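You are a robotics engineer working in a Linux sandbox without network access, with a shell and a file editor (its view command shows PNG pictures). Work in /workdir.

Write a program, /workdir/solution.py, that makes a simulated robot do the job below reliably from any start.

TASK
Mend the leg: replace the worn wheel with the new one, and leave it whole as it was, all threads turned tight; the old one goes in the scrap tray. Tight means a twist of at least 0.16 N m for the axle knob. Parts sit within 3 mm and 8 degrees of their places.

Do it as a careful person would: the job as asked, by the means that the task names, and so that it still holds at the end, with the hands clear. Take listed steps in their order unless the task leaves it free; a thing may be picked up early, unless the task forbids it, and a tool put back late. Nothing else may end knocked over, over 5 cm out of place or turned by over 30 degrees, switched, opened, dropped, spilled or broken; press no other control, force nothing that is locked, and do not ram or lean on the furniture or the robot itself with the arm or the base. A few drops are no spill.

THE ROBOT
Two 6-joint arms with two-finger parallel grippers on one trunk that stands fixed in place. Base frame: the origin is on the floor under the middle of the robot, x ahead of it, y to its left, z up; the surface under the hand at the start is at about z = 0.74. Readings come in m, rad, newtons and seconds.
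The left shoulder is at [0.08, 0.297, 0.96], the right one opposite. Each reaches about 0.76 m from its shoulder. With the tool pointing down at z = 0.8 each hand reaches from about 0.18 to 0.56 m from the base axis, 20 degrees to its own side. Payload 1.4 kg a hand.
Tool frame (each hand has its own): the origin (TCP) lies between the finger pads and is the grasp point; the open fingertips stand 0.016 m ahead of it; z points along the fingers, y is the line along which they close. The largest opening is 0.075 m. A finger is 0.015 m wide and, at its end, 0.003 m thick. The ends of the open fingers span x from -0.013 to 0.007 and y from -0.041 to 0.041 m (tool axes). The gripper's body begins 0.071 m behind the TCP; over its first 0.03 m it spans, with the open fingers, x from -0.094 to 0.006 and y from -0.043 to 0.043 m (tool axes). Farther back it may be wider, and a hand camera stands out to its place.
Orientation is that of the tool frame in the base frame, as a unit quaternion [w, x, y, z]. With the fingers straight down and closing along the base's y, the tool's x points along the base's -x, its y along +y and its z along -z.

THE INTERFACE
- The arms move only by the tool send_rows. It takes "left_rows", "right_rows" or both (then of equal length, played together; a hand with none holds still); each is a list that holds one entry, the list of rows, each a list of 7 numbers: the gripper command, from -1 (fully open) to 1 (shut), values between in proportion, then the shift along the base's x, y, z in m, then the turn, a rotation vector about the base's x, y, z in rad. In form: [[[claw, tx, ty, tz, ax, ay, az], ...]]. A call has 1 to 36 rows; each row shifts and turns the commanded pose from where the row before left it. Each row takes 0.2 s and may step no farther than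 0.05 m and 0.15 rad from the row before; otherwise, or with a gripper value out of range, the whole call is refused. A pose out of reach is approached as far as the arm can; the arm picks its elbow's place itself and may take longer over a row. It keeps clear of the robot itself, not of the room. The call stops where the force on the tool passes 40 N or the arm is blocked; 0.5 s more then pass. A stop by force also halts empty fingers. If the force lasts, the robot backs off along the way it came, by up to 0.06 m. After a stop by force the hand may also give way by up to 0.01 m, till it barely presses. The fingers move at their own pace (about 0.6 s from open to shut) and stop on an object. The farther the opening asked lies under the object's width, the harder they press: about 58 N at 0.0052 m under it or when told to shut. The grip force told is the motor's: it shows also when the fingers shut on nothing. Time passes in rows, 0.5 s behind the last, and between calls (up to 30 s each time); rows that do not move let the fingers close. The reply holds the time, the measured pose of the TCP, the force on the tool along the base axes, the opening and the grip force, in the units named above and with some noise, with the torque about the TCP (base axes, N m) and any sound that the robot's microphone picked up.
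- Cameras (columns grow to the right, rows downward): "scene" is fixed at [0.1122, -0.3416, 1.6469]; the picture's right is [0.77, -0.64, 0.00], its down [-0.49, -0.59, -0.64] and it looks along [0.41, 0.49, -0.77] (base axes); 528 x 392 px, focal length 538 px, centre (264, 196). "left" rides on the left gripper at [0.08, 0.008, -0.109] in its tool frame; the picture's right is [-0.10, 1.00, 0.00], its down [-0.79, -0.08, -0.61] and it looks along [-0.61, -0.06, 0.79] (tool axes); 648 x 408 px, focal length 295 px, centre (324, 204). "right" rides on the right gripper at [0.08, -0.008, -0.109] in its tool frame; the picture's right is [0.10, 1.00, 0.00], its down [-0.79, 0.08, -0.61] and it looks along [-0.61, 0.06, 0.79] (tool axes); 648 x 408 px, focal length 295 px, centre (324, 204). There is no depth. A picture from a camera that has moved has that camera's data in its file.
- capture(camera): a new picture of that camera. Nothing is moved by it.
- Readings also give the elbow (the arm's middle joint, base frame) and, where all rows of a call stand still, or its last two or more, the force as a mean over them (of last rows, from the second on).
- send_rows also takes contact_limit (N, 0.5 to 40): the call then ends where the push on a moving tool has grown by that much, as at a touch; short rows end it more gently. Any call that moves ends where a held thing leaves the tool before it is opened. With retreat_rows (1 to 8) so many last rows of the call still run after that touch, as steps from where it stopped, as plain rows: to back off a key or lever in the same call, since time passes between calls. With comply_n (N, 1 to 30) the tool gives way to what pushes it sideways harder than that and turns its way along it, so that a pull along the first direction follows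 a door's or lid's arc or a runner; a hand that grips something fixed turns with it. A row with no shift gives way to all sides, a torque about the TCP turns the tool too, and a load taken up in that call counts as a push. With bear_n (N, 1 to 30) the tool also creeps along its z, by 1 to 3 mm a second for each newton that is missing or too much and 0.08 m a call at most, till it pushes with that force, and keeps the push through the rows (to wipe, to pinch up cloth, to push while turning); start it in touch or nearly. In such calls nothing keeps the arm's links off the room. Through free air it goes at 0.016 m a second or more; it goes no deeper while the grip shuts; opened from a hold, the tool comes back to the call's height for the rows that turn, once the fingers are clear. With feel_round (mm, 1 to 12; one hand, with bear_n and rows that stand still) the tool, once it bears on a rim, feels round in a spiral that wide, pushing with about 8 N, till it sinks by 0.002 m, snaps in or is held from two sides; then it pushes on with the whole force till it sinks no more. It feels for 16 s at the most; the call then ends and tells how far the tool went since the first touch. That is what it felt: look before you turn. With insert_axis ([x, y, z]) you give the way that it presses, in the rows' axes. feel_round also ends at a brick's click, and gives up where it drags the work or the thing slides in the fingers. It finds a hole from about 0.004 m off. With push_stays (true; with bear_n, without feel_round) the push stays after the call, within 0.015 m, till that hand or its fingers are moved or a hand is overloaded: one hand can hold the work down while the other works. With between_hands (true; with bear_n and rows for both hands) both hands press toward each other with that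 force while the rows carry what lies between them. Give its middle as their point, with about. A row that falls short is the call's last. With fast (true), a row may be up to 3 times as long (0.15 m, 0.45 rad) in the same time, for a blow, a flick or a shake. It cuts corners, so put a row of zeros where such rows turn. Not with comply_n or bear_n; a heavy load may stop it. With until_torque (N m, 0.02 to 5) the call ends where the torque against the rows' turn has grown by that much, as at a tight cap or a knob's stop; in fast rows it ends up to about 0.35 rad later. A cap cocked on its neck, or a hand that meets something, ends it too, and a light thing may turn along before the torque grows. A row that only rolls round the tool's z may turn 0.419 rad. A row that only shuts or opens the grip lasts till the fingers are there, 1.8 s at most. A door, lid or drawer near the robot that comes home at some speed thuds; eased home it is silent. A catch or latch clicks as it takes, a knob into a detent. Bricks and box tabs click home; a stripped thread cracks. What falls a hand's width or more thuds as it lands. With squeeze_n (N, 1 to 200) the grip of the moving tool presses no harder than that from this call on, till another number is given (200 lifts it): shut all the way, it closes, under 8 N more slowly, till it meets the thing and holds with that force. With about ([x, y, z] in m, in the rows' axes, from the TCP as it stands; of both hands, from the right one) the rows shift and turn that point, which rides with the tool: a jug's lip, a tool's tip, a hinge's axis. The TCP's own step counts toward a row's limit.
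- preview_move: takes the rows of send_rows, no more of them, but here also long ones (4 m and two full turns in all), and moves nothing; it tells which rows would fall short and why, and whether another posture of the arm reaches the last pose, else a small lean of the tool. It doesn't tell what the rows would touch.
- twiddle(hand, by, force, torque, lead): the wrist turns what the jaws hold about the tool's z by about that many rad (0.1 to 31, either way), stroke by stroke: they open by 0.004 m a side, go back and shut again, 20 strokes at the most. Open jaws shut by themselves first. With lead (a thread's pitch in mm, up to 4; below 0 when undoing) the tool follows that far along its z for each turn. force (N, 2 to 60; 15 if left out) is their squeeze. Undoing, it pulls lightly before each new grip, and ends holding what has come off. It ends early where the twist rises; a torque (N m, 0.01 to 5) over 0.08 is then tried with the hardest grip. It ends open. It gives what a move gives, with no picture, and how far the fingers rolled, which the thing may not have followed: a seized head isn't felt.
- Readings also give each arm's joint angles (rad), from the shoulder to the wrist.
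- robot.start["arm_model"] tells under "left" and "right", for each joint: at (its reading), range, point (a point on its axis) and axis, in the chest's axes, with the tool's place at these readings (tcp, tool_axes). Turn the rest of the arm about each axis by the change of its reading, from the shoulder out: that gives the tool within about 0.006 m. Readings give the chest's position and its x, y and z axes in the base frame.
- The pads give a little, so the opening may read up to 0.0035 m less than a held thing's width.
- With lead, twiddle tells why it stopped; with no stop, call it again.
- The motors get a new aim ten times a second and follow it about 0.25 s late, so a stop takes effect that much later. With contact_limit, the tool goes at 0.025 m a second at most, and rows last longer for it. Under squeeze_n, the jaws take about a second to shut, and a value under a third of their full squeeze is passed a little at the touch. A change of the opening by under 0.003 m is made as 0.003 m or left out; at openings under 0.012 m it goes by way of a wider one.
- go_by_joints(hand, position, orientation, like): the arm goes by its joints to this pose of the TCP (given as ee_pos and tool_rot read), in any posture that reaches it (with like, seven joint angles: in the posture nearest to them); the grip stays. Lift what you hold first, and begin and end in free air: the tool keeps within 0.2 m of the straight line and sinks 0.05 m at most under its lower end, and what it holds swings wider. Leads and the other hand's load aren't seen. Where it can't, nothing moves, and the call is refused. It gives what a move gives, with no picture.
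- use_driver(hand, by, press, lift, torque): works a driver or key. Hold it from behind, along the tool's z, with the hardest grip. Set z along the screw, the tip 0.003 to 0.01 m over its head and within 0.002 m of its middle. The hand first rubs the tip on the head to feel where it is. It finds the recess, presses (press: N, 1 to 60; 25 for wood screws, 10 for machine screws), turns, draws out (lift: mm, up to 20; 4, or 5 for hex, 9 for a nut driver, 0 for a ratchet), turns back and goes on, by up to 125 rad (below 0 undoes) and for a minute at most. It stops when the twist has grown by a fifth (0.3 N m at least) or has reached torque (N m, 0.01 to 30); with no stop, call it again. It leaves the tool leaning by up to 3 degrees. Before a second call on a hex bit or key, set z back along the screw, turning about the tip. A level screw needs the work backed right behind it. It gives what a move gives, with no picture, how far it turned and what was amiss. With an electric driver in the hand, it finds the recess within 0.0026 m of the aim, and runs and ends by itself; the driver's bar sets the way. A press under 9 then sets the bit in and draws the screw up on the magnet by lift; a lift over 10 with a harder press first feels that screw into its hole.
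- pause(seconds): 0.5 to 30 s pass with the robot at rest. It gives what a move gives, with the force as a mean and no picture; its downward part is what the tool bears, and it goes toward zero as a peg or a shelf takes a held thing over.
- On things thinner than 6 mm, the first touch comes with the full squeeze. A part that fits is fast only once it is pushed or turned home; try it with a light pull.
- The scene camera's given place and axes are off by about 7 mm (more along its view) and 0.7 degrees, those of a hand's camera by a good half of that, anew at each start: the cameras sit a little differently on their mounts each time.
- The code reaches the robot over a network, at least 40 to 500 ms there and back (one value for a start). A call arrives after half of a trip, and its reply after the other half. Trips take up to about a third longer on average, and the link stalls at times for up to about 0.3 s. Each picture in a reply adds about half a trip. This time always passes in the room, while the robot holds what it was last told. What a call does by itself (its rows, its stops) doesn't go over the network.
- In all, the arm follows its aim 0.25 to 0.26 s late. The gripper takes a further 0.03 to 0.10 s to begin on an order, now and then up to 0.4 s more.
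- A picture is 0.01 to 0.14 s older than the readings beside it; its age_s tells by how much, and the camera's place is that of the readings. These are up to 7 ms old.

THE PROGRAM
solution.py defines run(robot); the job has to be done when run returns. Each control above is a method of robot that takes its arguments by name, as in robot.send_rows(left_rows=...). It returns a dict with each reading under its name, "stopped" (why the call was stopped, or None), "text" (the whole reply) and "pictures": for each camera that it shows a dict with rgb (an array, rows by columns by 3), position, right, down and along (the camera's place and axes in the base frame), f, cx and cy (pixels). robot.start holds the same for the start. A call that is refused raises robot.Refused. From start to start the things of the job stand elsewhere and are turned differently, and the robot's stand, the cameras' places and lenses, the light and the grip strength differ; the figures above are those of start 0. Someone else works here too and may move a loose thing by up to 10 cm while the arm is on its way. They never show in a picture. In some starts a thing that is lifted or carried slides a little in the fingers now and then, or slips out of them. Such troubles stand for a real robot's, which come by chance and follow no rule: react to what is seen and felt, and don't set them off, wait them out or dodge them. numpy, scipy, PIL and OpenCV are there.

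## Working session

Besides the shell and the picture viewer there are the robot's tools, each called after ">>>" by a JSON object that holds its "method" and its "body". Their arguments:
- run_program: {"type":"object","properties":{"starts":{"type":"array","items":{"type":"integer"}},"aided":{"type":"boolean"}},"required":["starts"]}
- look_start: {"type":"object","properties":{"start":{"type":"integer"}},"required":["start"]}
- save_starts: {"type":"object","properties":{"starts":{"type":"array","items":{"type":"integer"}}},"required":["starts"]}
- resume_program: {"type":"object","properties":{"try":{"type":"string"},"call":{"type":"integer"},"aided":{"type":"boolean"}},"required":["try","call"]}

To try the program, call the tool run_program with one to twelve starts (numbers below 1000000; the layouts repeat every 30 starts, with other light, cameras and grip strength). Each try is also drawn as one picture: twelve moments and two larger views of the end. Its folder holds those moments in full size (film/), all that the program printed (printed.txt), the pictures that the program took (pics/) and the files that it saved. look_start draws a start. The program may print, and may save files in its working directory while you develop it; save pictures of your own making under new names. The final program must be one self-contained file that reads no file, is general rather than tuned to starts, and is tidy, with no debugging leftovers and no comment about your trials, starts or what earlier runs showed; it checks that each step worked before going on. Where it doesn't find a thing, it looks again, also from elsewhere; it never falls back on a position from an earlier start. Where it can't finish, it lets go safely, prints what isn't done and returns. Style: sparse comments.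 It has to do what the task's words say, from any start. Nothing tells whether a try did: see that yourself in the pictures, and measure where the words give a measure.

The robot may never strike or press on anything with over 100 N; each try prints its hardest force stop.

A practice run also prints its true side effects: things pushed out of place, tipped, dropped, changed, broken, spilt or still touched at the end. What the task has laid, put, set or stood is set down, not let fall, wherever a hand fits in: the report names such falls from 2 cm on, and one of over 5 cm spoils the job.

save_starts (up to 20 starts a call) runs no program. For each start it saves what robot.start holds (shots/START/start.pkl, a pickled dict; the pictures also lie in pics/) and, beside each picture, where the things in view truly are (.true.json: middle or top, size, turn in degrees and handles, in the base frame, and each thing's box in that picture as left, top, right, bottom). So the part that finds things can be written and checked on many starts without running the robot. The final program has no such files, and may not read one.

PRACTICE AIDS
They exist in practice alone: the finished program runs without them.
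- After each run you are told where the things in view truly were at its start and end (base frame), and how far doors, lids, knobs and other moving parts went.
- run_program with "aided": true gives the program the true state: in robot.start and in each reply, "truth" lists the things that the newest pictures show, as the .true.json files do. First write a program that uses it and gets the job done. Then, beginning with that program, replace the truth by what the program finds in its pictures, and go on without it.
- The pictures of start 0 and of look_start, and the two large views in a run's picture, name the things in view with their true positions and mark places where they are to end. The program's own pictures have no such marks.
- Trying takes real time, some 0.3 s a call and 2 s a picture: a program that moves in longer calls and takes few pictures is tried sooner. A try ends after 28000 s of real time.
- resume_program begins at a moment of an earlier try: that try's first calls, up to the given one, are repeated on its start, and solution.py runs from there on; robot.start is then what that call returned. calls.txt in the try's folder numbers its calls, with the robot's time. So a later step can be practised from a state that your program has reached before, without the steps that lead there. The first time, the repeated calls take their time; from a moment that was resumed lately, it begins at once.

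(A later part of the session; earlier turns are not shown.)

```bash
cd /workdir && ls && wc -l p*.py
```

```text
__pycache__
ba.py
crop.py
dev.py
dim.pkl
dim0.py
dim1.0.pkl
dim1.5.pkl
draw.py
e1.pkl
e2.pkl
ed.py
err.py
err2.py
err3.py
err4.py
fing.pkl
fing.py
fing2.py
fingO.pkl
kc.py
kin.py
kinpart.py
kt.py
mk.sh
mod0.py
mont.py
off.py
old
p1_geom.py
p2_shapes.py
p3_view.py
p4_world.py
p5_arm.py
p6_eyes.py
p7_job.py
pics
runs
scan.py
shots
show.py
sn.py
solution.py
start0
t1.py
top.py
tr.py
v
vis0.py
vt.py
vt2.py
vt3.py
vt4.py
x1.py
xlib.py
  133 p1_geom.py
  189 p2_shapes.py
  157 p3_view.py
  163 p4_world.py
  141 p5_arm.py
  118 p6_eyes.py
  420 p7_job.py
 1321 total
```

```bash
cd /workdir && cat p1_geom.py p2_shapes.py
```

```text
"""Replaces the worn wheel of a rollator leg.

Outlines of the parts are fitted to the hand cameras' pictures. A Kalman filter joins these fits
with the arms' readings, and so learns both where things are and how the readings err.
Lengths are in metres and angles in degrees; a twist is [rotation vector in rad, shift].
"""
from collections import namedtuple
from itertools import islice, product

import cv2
import numpy as np
from scipy.linalg import block_diag
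from scipy.spatial import ConvexHull
from scipy.spatial.distance import cdist
from scipy.spatial.transform import Rotation

TABLE = .74
TRAY_FLOOR = .004
AXLE_TIP = .126
THREAD_TOP = .1195
PITCH = .00125
FULL_OPENING = .075
SIDE = {'left': 1, 'right': -1}

# Heights count from a part's underside: `low` is how far down the fingers may reach.
Part = namedtuple('Part', 'width low seat squeeze')
PARTS = {'knob': Part(.030, .005, .112, 30), 'cover': Part(.038, .001, .097, 30),
         'worn wheel': Part(.032, .029, .057, 55), 'new wheel': Part(.032, .029, .057, 55)}


class Failure(Exception):
    pass


class Lost(Failure):
    """A part is not where it was thought to be, or no longer in the fingers."""


def rest_height(name):
    """Where a part comes to rest when it is slid down the axle."""
    return THREAD_TOP if name == 'knob' else PARTS[name].seat


# ---------------------------------------------------------------- geometry

def pose(R=np.eye(3), p=(0, 0, 0)):
    T = np.eye(4)
    T[:3, :3], T[:3, 3] = R, p
    return T


def rotation(vector):
    return cv2.Rodrigues(np.array(vector, float))[0]


def rotvec(R):
    return Rotation.from_matrix(R[:3, :3]).as_rotvec()


def shift(x=0., y=0., z=0.):
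    return pose(p=(x, y, z))


def turn(yaw=0., pitch=0.):
    return pose(rotation((0, 0, np.radians(yaw))) @ rotation((0, np.radians(pitch), 0)))


def inv(T):
    return pose(T[:3, :3].T, -T[:3, :3].T @ T[:3, 3])


def apply(T, points):
    return np.asarray(points) @ T[:3, :3].T + T[:3, 3]


def expo(twist):
    return pose(rotation(twist[:3]), twist[3:])


def loga(T):
    return np.r_[rotvec(T), T[:3, 3]]


def nudged(T, twist):
    """T moved about its own origin by a twist in its parent's axes."""
    return pose(rotation(twist[:3]) @ T[:3, :3], T[:3, 3] + twist[3:])


def gap(goal, T):
    """The twist that nudges T to goal."""
    return np.r_[rotvec(goal[:3, :3] @ T[:3, :3].T), goal[:3, 3] - T[:3, 3]]


def own_axes(T):
    return block_diag(T[:3, :3].T, T[:3, :3].T)


def adjoint(T):
    A = own_axes(T).T
    A[3:, :3] = np.cross(T[:3, 3], T[:3, :3].T).T
    return A


def spread(degrees, mm):
    return np.diag(np.r_[np.radians(degrees) * np.ones(3), np.multiply(mm, 1e-3) * np.ones(3)] ** 2)


def heading(T):
    return np.degrees(np.arctan2(-T[0, 1], T[1, 1]))


def lean(T):
    return np.degrees(np.arccos(np.clip(T[2, 2], -1, 1)))


def wrap(angle, period):
    return (angle + period / 2) % period - period / 2


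def tool_pose(point, azimuth, tilt):
    """Fingertips at point, closing level, and tilted from straight down toward azimuth."""
    return shift(*point) @ turn(azimuth, 180 - tilt) @ shift(-.001, 0, -.016)


def ring(radius, z, n):
    a = np.arange(n) * 2 * np.pi / n
    return np.c_[radius * np.cos(a), radius * np.sin(a), np.full(n, z)]


def grid(*axes):
    return np.stack(np.meshgrid(*axes, indexing='ij'), -1).reshape(-1, len(axes))


# ---------------------------------------------------------------- shapes

DARK, RED, GREY = (-1, 0, 0), (1, -1, 0), (-1, 0, 1)
# `mix` weighs the colour channels; it is high at the points inside and low at those around.
Patch = namedtuple('Patch', 'mix inside around')
CAMERA_BOX = grid((0, .105), (-.035, .035), (-.135, -.085))


class Shape:
    """Edges that a picture may show, convex solids that may hide them, and a patch of colour."""

    def __init__(self, period=0, patch=None):
        self.period, self.patch = period, patch
        self.points, self.tangents = np.zeros((0, 3)), np.zeros((0, 3))
        self.cones, self.solids = [], []

    def curve(self, points, tangents):
        self.points = np.r_[self.points, points]
        self.tangents = np.r_[self.tangents, tangents / np.linalg.norm(tangents, axis=1)[:, None]]

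    def line(self, a, b, n):
        along = np.subtract(b, a)
        self.curve(a + np.outer((np.arange(n) + .5) / n, along), np.tile(along, (n, 1)))

    def loop(self, points):
        self.curve(points, np.roll(points, -1, 0) - np.roll(points, 1, 0))

    def solid(self, points):
        middle = np.mean(points, 0)
        planes = np.unique(np.round(ConvexHull(points).equations, 6), axis=0)
        self.solids.append((planes, middle, np.linalg.norm(points - middle, axis=1).max()))

    def lathe(self, profile, n=0, T=np.eye(4)):
        """A solid of revolution, with n points on each side of each cone's silhouette."""
        self.solid(apply(T, np.concatenate([ring(r, z, 20) for r, z in profile])))
        self.cones += [(a, b, T, n) for a, b in zip(profile, profile[1:]) if n]

    def add(self, other, T):
        self.curve(apply(T, other.points), other.tangents @ T[:3, :3].T)
        self.cones += [(a, b, T @ F, n) for a, b, F, n in other.cones]
        self.solids += [(planes @ inv(T), apply(T, c), r) for planes, c, r in other.solids]
        return self

    def distance(self, points):
        return min((points @ planes[:, :3].T + planes[:, 3]).max(1).min() for planes, _, _ in self.solids)

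    def edges(self, eye):
        points, tangents = [self.points], [self.tangents]
        for (r0, z0), (r1, z1), T, n in self.cones:
            x, y, z = apply(inv(T), eye)
            cosine = (r0 + (r1 - r0) * (z - z0) / (z1 - z0)) / np.hypot(x, y)
            for side in (-1, 1) if abs(cosine) < 1 else ():
                a = np.arctan2(y, x) + side * np.arccos(cosine)
                foot, top = apply(T, [(r * np.cos(a), r * np.sin(a), h) for r, h in ((r0, z0), (r1, z1))])
                points.append(foot + np.outer((np.arange(n) + .5) / n, top - foot))
                tangents.append(np.tile((top - foot) / np.linalg.norm(top - foot), (n, 1)))
        return np.concatenate(points), np.concatenate(tangents)

    def hides(self, eye, points, margin):
        hidden = np.zeros(len(points), bool)
        length = np.linalg.norm(points - eye, axis=1)
        rays = (points - eye) / length[:, None]
        for planes, middle, radius in self.solids:
            miss = np.sum((middle - eye) ** 2) - (rays @ (middle - eye)) ** 2
            i = np.flatnonzero(~hidden & (miss < (radius + .004) ** 2))
            slope = rays[i] @ planes[:, :3].T + 1e-12
            cross = (margin - planes[:, 3] - planes[:, :3] @ eye) / slope
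            enter = np.where(slope < 0, cross, 0).max(1, initial=0)
            leave = np.where(slope > 0, cross, 9).min(1, initial=9)
            hidden[i] = enter < np.minimum(leave, length[i] - 3e-4)
        return hidden


def leg_shape():
    """The origin lies on the table under the axle."""
    s = Shape(360)
    s.solid(grid((-.1842, .0644), (-.0493, .0493), (0, .0144)))
    for z in (-.0003, .0144):
        for y in (-.0493, .0493):
            s.line((-.1842, y, z), (.0644, y, z), 50)
        for x in (-.1842, .0644):
            s.line((x, -.0493, z), (x, .0493, z), 24)
    tube = shift(z=.0304) @ turn(pitch=90)
    s.lathe([(.0126, -.1993), (.0126, .025)], 40, tube)
    s.loop(apply(tube, ring(.0126, -.1993, 16)))
    for x in (-.1049, -.165):
        s.solid(grid((x - .0083, x + .0083), (-.0273, .0273), (.0144, .0462)))
        for k in (-1, 1):
            s.line((x + k * .0083, -.024, .0462), (x + k * .0083, .024, .0462), 10)
            s.loop(ring(.0046, .052, 10) + (x, k * .0199, 0))
    s.lathe([(.0101, .046), (.0101, .057)], 5)
    s.loop(ring(.0101, .057, 20))
    s.lathe([(.004, .057), (.004, AXLE_TIP - .001)], 24)
    along = np.linspace(-.17, .05, 7)
    s.patch = Patch(GREY, np.r_[grid(along, (-.035, .035), [.014]), grid(along - .02, [0], [.035])],
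                    np.r_[grid(along, (-.075, .075), [0]), grid((-.22, .09), (-.04, -.02, .02, .04), [0])])
    return s


def wheel_shape(worn):
    s = Shape()
    s.lathe([(.0171, 0), (.0171, .04)], 10)
    s.loop(ring(.0171, .04, 40))
    s.loop(ring(.0171, 0, 40))
    s.loop(ring(.0058, .04, 12))
    for r, z in ((.04565, .0108), (.0513, .0114), (.0578, .0118), (.0613, .0078), (.0622, 0),
                 (.0613, -.0078), (.0578, -.0118), (.04565, -.0108)):
        s.loop(ring(r, .02 + z, 60))
    s.lathe([(.046, .0125), (.046, .0275)])
    for yaw in range(0, 360, 20):
        section = [(r, 0, .02 + k * z) for r, z in ((.0464, .0108), (.0578, .0108), (.0613, .0078)) for k in (-1, 1)]
        s.solid(np.r_[apply(turn(yaw - 1), section), apply(turn(yaw + 21), section)])
    s.patch = Patch(*(GREY, ring(.048, .03, 18)) if worn else (DARK, ring(.058, .026, 18)), ring(.084, .02, 18))
    return s


def cover_shape():
    s = Shape()
    profile = [(.01994, 0), (.01994, .00975), (.015, .015)]
    s.lathe(profile, 4)
    for r, z in profile:
        s.loop(ring(r, z, 44))
    s.loop(ring(.0045, .015, 14))
    s.patch = Patch(RED, ring(.016, .008, 10), ring(.038, .007, 14))
    return s


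def knob_shape():
    """A flat faces along y."""
    s = Shape(60)
    radius = .0152 + .00104 * np.cos(np.arange(60) * np.pi / 5)
    rims = [ring(radius, z, 60) for z in (.00605, .019)]
    for rim in rims:
        s.loop(rim)
    s.solid(np.concatenate(rims)[::10])
    for corner in rims[0][::10]:
        s.line(corner, corner + (0, 0, .013), 3)
    s.lathe([(.01, 0), (.01, .006)])
    s.loop(ring(.0039, .019, 10))
    s.patch = Patch(DARK, ring(.009, .013, 10), ring(.033, .01, 14))
    return s


def tray_shape():
    s = Shape(90)
    for yaw in range(0, 360, 90):
        T = turn(yaw)
        s.solid(apply(T, grid((.082, .085), (-.08, .08), (0, .028))))
        for x, z in ((.085, .028), (.082, .028), (.085, 0), (.082, TRAY_FLOOR)):
            s.line(*apply(T, [(x, -.072, z), (x, .072, z)]), 20)
    s.solid(grid((-.082, .082), (-.082, .082), (0, TRAY_FLOOR)))
    across = (-.065, -.02, .02, .065)
    s.patch = Patch(RED, grid(across, across, [.014]),
                    np.r_[grid(across, (-.115, .115), [.014]), grid((-.115, .115), across, [.014])])
    return s


def finger_outline(opening):
    s = Shape()
    corners = np.array([(4.92, .32, 16.33), (6.45, 2.58, 15.39), (-7.28, -.34, 12.4),
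                        (6.51, 7.44, -12.18), (6.77, 24.23, -53.06), (-44.55, 1.83, -29.6)]) / 1000
    for side in (-1, 1):
        at = (corners + (0, opening / 2, 0)) * (1, side, 1)
        for a, b, n in ((0, 1, 2), (0, 2, 5), (1, 3, 14), (3, 4, 24), (2, 5, 24)):
            trim = (at[b] - at[a]) * (.25 if n == 2 else .06)
            s.line(at[a] + trim, at[b] - trim, n)
    return s


def gripper_shape(opening):
    s = Shape()
    tip = [(7, 0, 16), (7, 3, 16), (-7, 0, 13), (-7, 3, 13)]
    waist = [(7, 0, -12), (7, 8, -12), (-30, 0, -12), (-30, 8, -12)]
    root = [(7, 0, -62), (7, 28, -62), (-72, 0, -62), (-72, 28, -62)]
    for side in (-1, 1):
        for corners in (tip + waist, waist + root):
            s.solid((np.array(corners) / 1000 + (0, opening / 2, 0)) * (1, side, 1))
    s.solid(grid((-.094, .01), (-.062, .062), (-.11, -.061)))
    s.solid(grid((-.08, -.01), (-.035, .035), (-.25, -.1)))
    return s


def camera_mount(hand):
    side = SIDE[hand]
    right, along = np.array([-.097 * side, .995, 0]), np.array([-.609, -.059 * side, .791])
    axes = Rotation.from_matrix(np.c_[right, np.cross(along, right), along]).as_matrix()
    return pose(axes, (.0801, .0078 * side, -.1096))
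```

```bash
cd /workdir && cat p3_view.py p4_world.py
```

```text
# ---------------------------------------------------------------- pictures

Fit = namedtuple('Fit', 'T info pull score support')
NO_FIT = Fit(None, None, None, 0., 0.)


def merit(fit):
    return fit.score * fit.support


class View:
    """One picture. A pose T here is that of a shape in the camera's frame."""

    def __init__(self, picture):
        axes = Rotation.from_matrix(np.c_[picture['right'], picture['down'], picture['along']])
        self.place = pose(axes.as_matrix(), picture['position'])
        self.focal, self.centre = picture['f'], np.array([picture['cx'], picture['cy']]) - .5
        self.rgb = cv2.GaussianBlur(np.asarray(picture['rgb'], np.float32), (0, 0), .6)
        self.size = np.array(self.rgb.shape[1::-1])
        self.dx, self.dy = (cv2.Sobel(self.rgb, -1, *order, scale=1 / 8) for order in ((1, 0), (0, 1)))
        self.level = self.rgb.mean(2) + 25
        self.distance = self.edge_distances()
        self.near, self.far = [], []

    def edge_distances(self):
        """For twelve directions, how far each pixel is from an edge that faces that way."""
        xx, yy, xy = (self.dx ** 2).sum(2), (self.dy ** 2).sum(2), (self.dx * self.dy).sum(2)
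        angle, strength = np.arctan2(2 * xy, xx - yy) / 2, 2000 * np.sqrt(xx + yy) / self.level
        gradient = [(strength * f(angle)).astype(np.int16) for f in (np.cos, np.sin)]
        edges = cv2.Canny(*gradient, 70, 140, L2gradient=True) > 0
        facing = (edges & (np.cos(2 * angle - k * np.pi / 6) > .8) for k in range(12))
        return np.array([cv2.distanceTransform((~f).astype(np.uint8), cv2.DIST_L2, 3) for f in facing]).clip(0, 99)

    def project(self, points):
        return self.focal * points[..., :2] / np.maximum(points[..., 2:], 1e-3) + self.centre

    def framed(self, pixels):
        return ((pixels > 3) & (pixels < self.size - 4)).all(-1)

    def visible(self, shape, T):
        """Edge points in sight. Solids in `near` ride with the camera, those in `far` with the shape."""
        eye = inv(T)[:3, 3]
        points, tangents = shape.edges(eye)
        i = np.flatnonzero(self.framed(self.project(apply(T, points))))
        i = i[~shape.hides(eye, points[i], -2e-4)]
        for other, F in [(s, inv(F) @ T) for s, F in self.near] + [(s, inv(F)) for s, F in self.far]:
            i = i[~other.hides(apply(F, eye), apply(F, points[i]), 5e-4)]
        i = i[np.unique(self.project(apply(T, points[i])) // 2.5, axis=0, return_index=True)[1]]
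        return points[i], tangents[i]

    def trace(self, T, points, tangents):
        pixels = self.project(apply(T, points))
        along = self.project(apply(T, points + 1e-4 * tangents)) - pixels
        along /= np.linalg.norm(along, axis=1)[:, None] + 1e-12
        return pixels, np.c_[-along[:, 1], along[:, 0]]

    def search(self, pixels, normals, reach):
        """Offset and weight of the likeliest edge along each normal."""
        steps = np.arange(-reach - 1, reach + 1.01, .5)
        at = (pixels[:, None] + steps[:, None] * normals[:, None]).astype(np.float32)
        dx, dy = (cv2.remap(d, at, None, cv2.INTER_CUBIC) for d in (self.dx, self.dy))
        nx, ny = normals.T[:, :, None, None]
        across = np.linalg.norm(dx * nx + dy * ny, axis=2)
        along = np.linalg.norm(dy * nx - dx * ny, axis=2)[:, 1:-1]
        level = cv2.remap(self.level, at, None, cv2.INTER_LINEAR)[:, 1:-1]
        a, b, c = across[:, :-2], across[:, 1:-1], across[:, 2:]
        weight = ((b > a) & (b >= c) & (along < .6 * b)) * b * b / (b * b + (.07 * level) ** 2 + 1e-6)
        offset = np.where(weight > 0, steps[1:-1] + .25 * (a - c) / np.minimum(a + c - 2 * b, -1e-9), 0)
        best = np.arange(len(pixels)), np.argmax(weight * np.exp(-.5 * (offset / (.6 * reach)) ** 2), 1)
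        return offset[best], weight[best]

    def slopes(self, T, points, normals):
        """Pixels along the normals for each unit of the shape's twist."""
        Q = apply(T, points)
        g = np.c_[normals, -(normals * Q[:, :2]).sum(1) / Q[:, 2]] * (self.focal / Q[:, 2:]) @ T[:3, :3]
        return np.c_[np.cross(points, g), g]

    def refine(self, shape, T, T0, C0):
        prior = np.linalg.inv(C0)
        for k, reach in enumerate((4, 3, 2.5, 2, 1.5)):
            if k % 2 == 0:
                points, tangents = self.visible(shape, T)
                if len(points) < 20:
                    return NO_FIT
            pixels, normals = self.trace(T, points, tangents)
            offset, weight = self.search(pixels, normals, reach)
            edge = (pixels * normals).sum(1) + offset
            for _ in range(3):
                miss = edge - (self.project(apply(T, points)) * normals).sum(1)
                J = self.slopes(T, points, normals)
                trust = weight / ((1 + (miss / (.3 * reach)) ** 2) * max(reach / 2, 1)) ** 2
                info, pull = J.T @ (J * trust[:, None]), J.T @ (trust * miss)
                last, axes = T, own_axes(inv(T0) @ T)
                stiffness = axes @ prior @ axes.T
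                T = T @ expo(np.linalg.solve(info + stiffness, pull + stiffness @ loga(inv(T) @ T0)))
        match = weight * np.exp(-.5 * (miss / .6) ** 2)
        shared = 1 + trust.sum() / 60  # neighbouring points err alike
        return Fit(last, info / shared, pull / shared, match.mean(), match.sum())

    def find(self, shape, T0, C0):
        """The best fit among the poses that are likely for mean T0 and covariance C0."""
        points, tangents = self.visible(shape, T0)
        if len(points) < 20:
            return NO_FIT
        random = np.random.default_rng(0)
        some = random.permutation(len(points))[:130]
        points, (_, normals) = points[some], self.trace(T0, points[some], tangents[some])
        facing = np.round(np.arctan2(normals[:, 1], normals[:, 0]) * 12 / np.pi).astype(int) % 12
        J, prior = self.slopes(T0, points, normals), np.linalg.inv(C0)

        def draw(C, *count):
            return random.multivariate_normal(np.zeros(6), C, count, check_valid='ignore')

        def rate(twists, blur):
            x = twists.reshape(-1, 6)
            moved = points @ Rotation.from_rotvec(-x[:, :3]).as_matrix() + x[:, None, 3:]
            u, v = np.clip(np.round(self.project(apply(T0, moved))), 0, self.size - 1).astype(int).transpose(2, 0, 1)
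            match = np.mean(1 / (1 + (self.distance[facing, v, u] / blur) ** 2), 1)
            return (match - .002 * ((x @ prior) * x).sum(1)).reshape(twists.shape[:-1])

        twists = draw(1.5 * C0, 4000)
        scores = rate(twists, 4)
        for keep, blur in ((50, 4), (30, 3), (20, 2), (12, 1.5), (8, 1)):
            twists = twists[np.argsort(-scores)[:keep], None]
            steps = draw(np.linalg.inv(2 * prior + 6 * J.T @ J / (len(J) * blur ** 2)), keep, 1800 // keep)
            twists = np.concatenate([twists, twists + steps], 1)
            scores = rate(twists, blur)
            twists, scores = twists[np.arange(keep), scores.argmax(1)], scores.max(1)
        fits = [self.refine(shape, T0 @ expo(x), T0, C0) for x in [np.zeros(6), *twists[np.argsort(-scores)[:3]]]]
        return max(fits, key=merit)

    def candidates(self, shape, table):
        """Poses on the table at which the shape's colours stand out most."""
        rays = (grid(*(np.arange(0, n, 4) for n in self.size)) - self.centre) / self.focal
        rays = np.c_[rays, np.ones(len(rays))] / 4
        hidden = np.any([s.hides(inv(F)[:3, 3], apply(inv(F), rays), .002) for s, F in self.near], 0)
        hidden = hidden.reshape(-(-self.size // 4))
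        spots = grid(np.arange(.16, .74, .007), np.arange(-.6, .6, .007), [0])
        spots = spots[self.framed(self.project(apply(table, spots)))]
        yaws = np.arange(0, shape.period, 12) if shape.period > 60 else np.zeros(1)
        scores = np.zeros((len(yaws), len(spots)))
        colour = np.log(self.rgb + 10) @ np.array(shape.patch.mix, np.float32)
        for k, yaw in enumerate(yaws):
            for sign, points in ((1, shape.patch.inside), (-1, shape.patch.around)):
                pixels = self.project(apply(table, spots)[:, None] + apply(turn(yaw), points) @ table[:3, :3].T)
                u, v = np.clip(np.round(pixels), 0, self.size - 1).astype(int).T
                seen = self.framed(pixels).T & ~hidden[u // 4, v // 4]
                mean = (colour[v, u] * seen).sum(0) / np.maximum(seen.sum(0), 1)
                scores[k] += np.where(seen.mean(0) > .5, sign * mean, -9)
        found = []
        while len(found) < 7 and scores.size and scores.max() > .15:
            k, i = np.unravel_index(scores.argmax(), scores.shape)
            found.append(shift(*spots[i]) @ turn(yaws[k]))
            scores[:, np.linalg.norm(spots - spots[i], axis=1) < .045] = 0
        return found


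# ---------------------------------------------------------------- estimation

class Chain:
    """The six joints of an arm, in the base frame."""
    JOINTS = [0, 1, 3, 4, 5, 6]

    def __init__(self, start, hand):
        model, chest = start['arm_model'][hand], np.array(start['chest position'])
        self.home, self.limits, points, axes = (np.array(model[key])[self.JOINTS] for key in ('at', 'range', 'point', 'axis'))
        self.points, self.axes = points + chest, axes / np.linalg.norm(axes, axis=1)[:, None]
        self.tool = pose(Rotation.from_matrix(np.transpose(model['tool_axes'])).as_matrix(), model['tcp'] + chest)

    def forward(self, q):
        """The tool's pose, its Jacobian in base axes, and a point on each joint."""
        R, p, points, axes = np.eye(3), np.zeros(3), [], []
        for point, axis, angle in zip(self.points, self.axes, q - self.home):
            points.append(R @ point + p)
            axes.append(R @ axis)
            R = R @ rotation(axis * angle)
            p = points[-1] - R @ point
        T, points = pose(R, p) @ self.tool, np.array(points)
        return T, np.c_[axes, np.cross(axes, T[:3, 3] - points)].T, points

    def inverse(self, goal, q):
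        """Joint angles near q, limits aside, and whether they reach the goal."""
        for _ in range(25):
            T, J, _ = self.forward(q)
            error = gap(goal, T)
            if np.abs(error).max() < 1e-5:
                return q, True
            step = J.T @ np.linalg.solve(J @ J.T + 1e-5 * np.eye(6), error)
            q = q + step * min(1, .4 / np.abs(step).max())
        return q, False

    def weight_torques(self, q):
        T, J, points = self.forward(q)
        middles = ((points[1] + points[2]) / 2, (points[2] + points[3]) / 2, points[3], points[5] + .04 * T[:3, 2])
        torques = np.zeros(6)
        for mass, middle, n in zip((1, 1, .5, 1), middles, (2, 3, 4, 6)):
            torques[:n] += mass * (np.cross(middle - points[:n], (0, 0, -9.8)) * J[:3, :n].T).sum(1)
        return torques


class World:
    """A Kalman filter over a tree of frames and the flaws of both arms' joint readings.

    A frame's error is a twist about its origin in its parent's axes. An arm's flaws are six joint
    offsets, the sag of four joints under the arm's weight, and the play of the first joint.
    """
    UNEXPLAINED = spread(.2, .7)

    def __init__(self, start):
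        self.P, self.slot, self.parent, self.offset = np.zeros((0, 0)), {}, {}, {}
        self.chain, self.joints, self.flaws, self.way = {}, {}, {}, {}
        self.place('table', None, shift(z=TABLE), spread((.05, .05, .001), (.01, .01, 2)))
        for hand, side in SIDE.items():
            chain = self.chain[hand] = Chain(start, hand)
            self.joints[hand], self.way[hand] = chain.home, 0.
            self.flaws[hand] = np.radians([0, 0, 0, 0, 0, 0, .04, .08, .08, .1, -.1])
            self.allot(hand + ' arm', np.diag(np.radians([1, 3, 3, 3, 2, 3, .1, .15, .2, .2, .03]) ** 2))
            self.place(hand, hand + ' arm', np.eye(4), self.UNEXPLAINED)
            mount = camera_mount(hand)
            self.place(hand + ' camera', hand, mount, own_axes(mount).T @ spread(.25, (2.5, 2.5, 4.6)) @ own_axes(mount))
            self.joints[hand] = chain.inverse(tool_pose((.42, .2 * side, .85), 0, 0), chain.home)[0]
            # The flaws turn the tool much more than they shift it.
            self.observe(None, hand, chain.forward(self.joints[hand])[0], np.linalg.inv(spread(20, 4)))
            self.joints[hand] = chain.home

    def allot(self, name, C):
        if name not in self.slot:
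            self.slot[name] = slice(len(self.P), len(self.P) + len(C))
            self.P = block_diag(self.P, C)
        slot = self.slot[name]
        self.P[slot], self.P[:, slot] = 0, 0
        self.P[slot, slot] = C

    def place(self, name, parent, T, C):
        self.parent[name], self.offset[name] = parent, T
        self.allot(name, C)

    def loosen(self, name, C):
        self.P[self.slot[name], self.slot[name]] += C

    def move(self, name, T):
        self.offset[name] = T @ self.offset[name]

    def attach(self, name, parent):
        T, J = self.between(parent, name)
        F = np.eye(len(self.P))
        F[self.slot[name]] = own_axes(T).T @ J
        self.parent[name], self.offset[name], self.P = parent, T, F @ self.P @ F.T

    def flaw_effects(self, hand, q):
        sag = np.diag(self.chain[hand].weight_torques(q))[:, 1:5]
        return np.c_[np.eye(6), sag, np.eye(6)[0] * self.way[hand]]

    def linearised(self, name):
        """A frame's pose in the base frame, and its own-axes twist for each unit of the state."""
        J = np.zeros((6, len(self.P)))
        if name is None:
            return np.eye(4), J
        if name.endswith(' arm'):
            hand = name.split()[0]
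            effects = self.flaw_effects(hand, self.joints[hand])
            T, joints, _ = self.chain[hand].forward(self.joints[hand] + effects @ self.flaws[hand])
            J[:, self.slot[name]] = own_axes(T) @ joints @ effects
            return T, J
        T, J = self.linearised(self.parent[name])
        J = adjoint(inv(self.offset[name])) @ J
        J[:, self.slot[name]] += own_axes(self.offset[name])
        return T @ self.offset[name], J

    def between(self, origin, name):
        (A, Ja), (B, Jb) = self.linearised(origin), self.linearised(name)
        return inv(A) @ B, Jb - adjoint(inv(B) @ A) @ Ja

    def where(self, name, origin=None):
        return self.between(origin, name)[0]

    def expect(self, origin, name):
        T, J = self.between(origin, name)
        return T, J @ self.P @ J.T

    def observe(self, origin, name, T, info, pull=0.):
        """Takes in a measurement whose log-likelihood at T @ expo(x) is pull.x - x.info.x / 2."""
        moved = np.zeros(len(self.P))
        for _ in range(3):
            now, J = self.between(origin, name)
            gain = self.P @ J.T @ np.linalg.inv(np.eye(6) + info @ (J @ self.P @ J.T + spread(.04, .1)))
            step = gain @ (pull - info @ (loga(inv(T) @ now) - J @ moved)) - moved
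            moved += step
            for frame in self.offset:
                self.offset[frame] = nudged(self.offset[frame], step[self.slot[frame]])
            for hand in self.flaws:
                self.flaws[hand] = self.flaws[hand] + step[self.slot[hand + ' arm']]
        self.P -= gain @ info @ J @ self.P
        self.P = (self.P + self.P.T) / 2

    def read(self, hand, reading):
        q = self.chain[hand].inverse(reading, self.joints[hand])[0]
        change, self.joints[hand] = q - self.joints[hand], q
        self.way[hand] = np.clip(self.way[hand] + change[0] / .004, -1, 1)
        keep, slot = np.exp(-np.linalg.norm(change) / .8), self.slot[hand]
        self.offset[hand] = expo(keep * loga(self.offset[hand]))
        self.P[slot] *= keep
        self.P[:, slot] *= keep
        self.loosen(hand, (1 - keep ** 2) * self.UNEXPLAINED + spread(.03, .1))

    def joints_for(self, hand, goal):
        """The joint readings at which the tool truly is at goal, and whether it can be."""
        q, reached = self.chain[hand].inverse(goal @ inv(self.offset[hand]), self.joints[hand])
        return q - self.flaw_effects(hand, q) @ self.flaws[hand], reached

    def reading_for(self, hand, goal):
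        return self.chain[hand].forward(self.joints_for(hand, goal)[0])[0]

    def reaches(self, hand, goals, elbow=10):
        low, high = self.chain[hand].limits.T + np.radians([[5], [-5]])
        low[2] = np.radians(elbow)
        solutions = (self.joints_for(hand, goal) for goal in goals)
        return all(reached and (q > low).all() and (q < high).all() for q, reached in solutions)
```

```bash
cd /workdir && cat p5_arm.py p6_eyes.py
```

```text
# ---------------------------------------------------------------- motion

class Arm:
    """Moves one hand. Goals are true poses of the tool in the base frame.

    `aim` is the reading at which the present command should bring the arm to rest.
    """
    FRICTION = np.array([.03, .03, .03, .004, .004, .004])
    STEP = .004

    def __init__(self, robot, world, hand):
        self.robot, self.world, self.hand, self.side = robot, world, hand, SIDE[hand]
        self.take_in(robot.start)
        self.aim, self.claw, self.holds = self.reading, -1., None

    def take_in(self, reply):
        w, x, y, z = reply[self.hand + '_tool_rot']
        self.reading = pose(Rotation.from_quat([x, y, z, w]).as_matrix(), reply[self.hand + '_ee_pos'])
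        self.opening, self.torque = reply[self.hand + '_width'], reply[self.hand + '_moment'][2]
        before = self.world.joints[self.hand]
        self.world.read(self.hand, self.reading)
        self.swinging = np.abs(self.world.joints[self.hand] - before)[:3].max() > .04

    def rest(self):
        if self.swinging:
            self.take_in(self.robot.pause(seconds=1))

    @property
    def at(self):
        return self.world.where(self.hand)

    def off(self, goal):
        return np.linalg.norm(gap(goal, self.at)[3:])

    def outward(self, point):
        """The azimuth from the arm's first joint to a point."""
        x, y, _ = point - self.world.chain[self.hand].points[0]
        return np.degrees(np.arctan2(y, x))

    def row(self, twist):
        return [self.claw, *map(float, np.roll(twist, 3))]

    def send(self, rows, **options):
        """Plays the rows and tells whether they ran to their end."""
        for first in range(0, len(rows), 36):
            reply = self.robot.send_rows(**{self.hand + '_rows': [rows[first:first + 36]]}, **options)
            self.take_in(reply)
            if reply['stopped']:
                self.aim = self.reading
            if self.holds and self.opening < PARTS[self.holds].width - .006:
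                raise Lost
            if reply['stopped']:
                return False
        return True

    def go(self, *goals, pace=1., **options):
        """Long moves set off and arrive gently, since the soft joints swing."""
        rows, joints = [], self.world.joints[self.hand]
        for goal in goals:
            before, joints = joints, self.world.joints_for(self.hand, goal)[0]
            aim = self.world.chain[self.hand].forward(joints)[0]
            twist, self.aim = gap(aim, self.aim), aim
            size = max(np.linalg.norm(twist[:3]) / .09, np.linalg.norm(twist[3:]) / .022, *np.abs(joints - before)[:3] / .07) / pace
            n = 1 if size < 1.6 else int(size) + 1
            shares = np.sin(np.pi * (np.arange(n) + .5) / n)
            rows += [self.row(twist * share) for share in shares / shares.sum()]
        return self.send(rows, **options)

    def trim(self, gains, spare=0.):
        """Has the next move make up for a share of what the last one missed by."""
        miss = gap(self.reading, self.aim)
        self.aim = nudged(self.aim, gains * (miss - np.clip(miss, -spare, spare)))

    def fly(self, *goals, **options):
        """A move through free air."""
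        done = self.go(*goals, **options)
        self.trim(1, self.FRICTION)
        return done

    def settle(self, goal, within):
        """Edges the last millimetres to goal, and tells whether the tool is close to it."""
        for _ in range(3):
            if not within < self.off(goal) < .009:
                break
            self.trim(.7)
            self.go(goal)
        return self.off(goal) < .003

    def sink(self, goal, steer=False):
        """Lowers the tool toward goal in steps, and tells whether something bore it up on the way."""
        self.trim(np.eye(6)[5])
        heights = [self.at[2, 3] - goal[2, 3]]
        while heights[-1] > .001:
            level = heights[0] - len(heights) * self.STEP
            if not self.go(shift(z=level) @ goal):
                return True
            heights.append(self.at[2, 3] - goal[2, 3])
            stalled = sum(h < heights[-1] + .0017 for h in heights[:-1])
            if stalled > 1:
                self.go(shift(z=level + stalled * self.STEP - .001) @ goal)
                return True
            if steer:
                self.trim(np.array([.5, .5, .5, .6, .6, 0]))
        return False

    def feel_for_hole(self):
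        self.send([self.row(np.zeros(6))] * 2, bear_n=5, feel_round=3, insert_axis=[0, 0, -1])

    def aloft(self, T):
        clear = TABLE + AXLE_TIP + (.072 if self.holds and 'wheel' in self.holds else .052)
        return shift(z=max(clear - T[2, 3], 0)) @ T

    def travel(self, goal):
        """Goes over the top of everything unless the goal is close by."""
        far = np.linalg.norm(gap(goal, self.at)[3:5]) > .025
        if far and self.aloft(self.at)[2, 3] > self.at[2, 3] + .005:
            self.fly(self.aloft(self.at))
        if far and self.aloft(goal)[2, 3] > goal[2, 3] + .005:
            self.fly(self.aloft(goal))
        if self.off(goal) > .004 or np.linalg.norm(gap(goal, self.at)[:3]) > .03:
            self.fly(goal)

    def can_reach(self, *goals):
        """Whether the tool can pass through these poses, and ends well clear of the trunk."""
        if not self.world.reaches(self.hand, goals):
            return False
        goals += (shift(x=-.02) @ goals[-1],)
        poses = [self.aim] + [self.world.reading_for(self.hand, goal) for goal in goals]
        rows = [self.row(gap(b, a)) for a, b in zip(poses, poses[1:])]
        return 'every row is in reach' in self.robot.preview_move(**{self.hand + '_rows': [rows]})['text']

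    def open(self, opening=FULL_OPENING):
        self.claw, self.holds = 1 - 2 * opening / FULL_OPENING, None
        if abs(self.opening - opening) > .002:
            self.send([self.row(np.zeros(6))] * 2)

    def shut(self, squeeze):
        self.claw = 1.
        self.send([self.row(np.zeros(6))] * 3, squeeze_n=squeeze)


# ---------------------------------------------------------------- seeing

class Eyes:
    """Finds the things in the hand cameras' pictures and keeps the world up to date."""

    def __init__(self, robot, world, arms):
        self.robot, self.world, self.arms = robot, world, arms
        self.shapes = {'leg': leg_shape(), 'tray': tray_shape(), 'knob': knob_shape(), 'cover': cover_shape(),
                       'worn wheel': wheel_shape(True), 'new wheel': wheel_shape(False)}
        self.known = set()
        world.place('leg', 'table', np.eye(4), np.eye(6))
        for name in ('worn wheel', 'cover', 'knob'):
            self.thread(name, PARTS[name].seat, 0, 18)

    def thread(self, name, height, yaw=0., doubt=.01):
        """Notes that a part is on the axle."""
        self.world.place(name, 'leg', shift(z=height) @ turn(yaw), spread((.2, .2, doubt), (.15, .15, .4)))
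        self.known.add(name)

    def lay(self, name, support, T):
        self.world.place(name, support, T, spread((.1, .1, 10), (3, 3, .2)))

    def hand_over(self, name, hand):
        self.world.attach(name, hand)
        self.world.loosen(name, spread(1.5, (1, 1.5, 1)))

    def screw(self, angle):
        """Notes that the knob was turned on its thread."""
        self.world.move('knob', shift(z=PITCH * angle / 360) @ turn(angle))
        self.world.loosen('knob', spread((.01, .01, 5), (.01, .01, .1)))

    def look(self, arm):
        arm.rest()
        view = View(self.robot.capture(camera=arm.hand)['pictures'][arm.hand])
        view.hand, view.camera = arm.hand, arm.hand + ' camera'
        self.world.read(arm.hand, view.place @ inv(camera_mount(arm.hand)))
        return view

    def calibrate(self, view):
        """Finds how the camera sits on the hand from the open fingers in its picture."""
        view.near = view.far = []
        fit = view.find(finger_outline(self.arms[view.hand].opening), *self.world.expect(view.camera, view.hand))
        if fit.score > .6:
            self.world.observe(view.camera, view.hand, *fit[:3])
        return fit.score > .6

    def stage(self, view, name):
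        """Tells the view what may hide a thing, and returns the thing's shape."""
        shape, whole = self.shapes[name], [name]
        if name == 'leg':
            whole += [part for part in sorted(self.known - {'knob'}) if self.world.parent[part] == 'leg']
            shape = Shape(shape.period, shape.patch).add(shape, np.eye(4))
            for part in whole[1:]:
                shape.add(self.shapes[part], self.world.offset[part])
        others = {other: self.shapes[other] for other in sorted(self.known) if other not in whole
                  and (self.world.parent[other] != 'leg' or 'leg' in self.known or name == 'leg')}
        others.update({hand: gripper_shape(arm.opening) for hand, arm in self.arms.items()})
        view.near, view.far = [], []
        for other, solid in others.items():
            if view.hand in (other, self.world.parent[other]):
                view.near.append((solid, self.world.where(other, view.camera)))
            else:
                view.far.append((solid, self.world.where(other, name)))
        return shape

    def slack(self, name):
        """How far a thing may have moved unnoticed."""
        parent, yaw = self.world.parent[name], 5 if self.shapes[name].period else .01
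        if parent in ('table', 'tray'):
            return spread((.01, .01, yaw), (7, 7, .01))
        if parent == 'leg':
            return spread((.5, .5, 2 * yaw), (.2, .2, 2))
        return spread((2, 5, 2), (2.5, .7, 2.5))

    def see(self, view, name, doubt=1):
        """Fits a thing near where it is expected."""
        if not {name, self.world.parent.get(name)} <= self.known | {'table', *SIDE}:
            return False
        shape, slack = self.stage(view, name), doubt ** 2 * self.slack(name)
        T0, C0 = self.world.expect(view.camera, name)
        axes = own_axes(self.world.offset[name])
        loose = axes @ slack @ axes.T
        fit = view.find(shape, T0, 2 * C0 + loose + spread(.1, .2))
        if fit.score < .37:
            return False
        pull = fit.pull - fit.info @ loga(inv(fit.T) @ T0)

        def evidence(C):
            M = np.eye(6) + fit.info @ (C + spread(.04, .1))
            return (pull @ (C + spread(.04, .1)) @ np.linalg.solve(M, pull) - np.linalg.slogdet(M)[1]) / 2
        if evidence(C0 + loose) > evidence(C0) + 2:
            self.world.loosen(name, slack)
        self.world.observe(view.camera, name, *fit[:3])
        return True

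    def spot(self, view, name):
        """Looks for a thing all over the table."""
        period = self.shapes[name].period
        anywhere = spread((.1, .1, 18 if period == 60 else 6 if period else .01), (25, 25, .2))
        self.known.discard(name)
        self.world.place(name, 'table', np.eye(4), anywhere)
        best = NO_FIT
        candidates = view.candidates(self.stage(view, name), self.world.where('table', view.camera))
        if name == 'leg':
            candidates += [T @ shift(-.12) @ turn(180) for T in candidates[:3]]
        for T in candidates:
            self.world.place(name, 'table', T, anywhere)
            fit = view.find(self.stage(view, name), *self.world.expect(view.camera, name))
            best = max(best, fit, key=merit)
        if best.score < .45 or best.support < 25:
            return False
        T = self.world.where(view.camera, 'table') @ best.T
        self.world.place(name, 'table', shift(*T[:2, 3]) @ turn(heading(T)), spread((.1, .1, 90 if period else .01), (300, 300, .2)))
        self.world.observe(view.camera, name, *best[:3])
        self.known.add(name)
        return True
```

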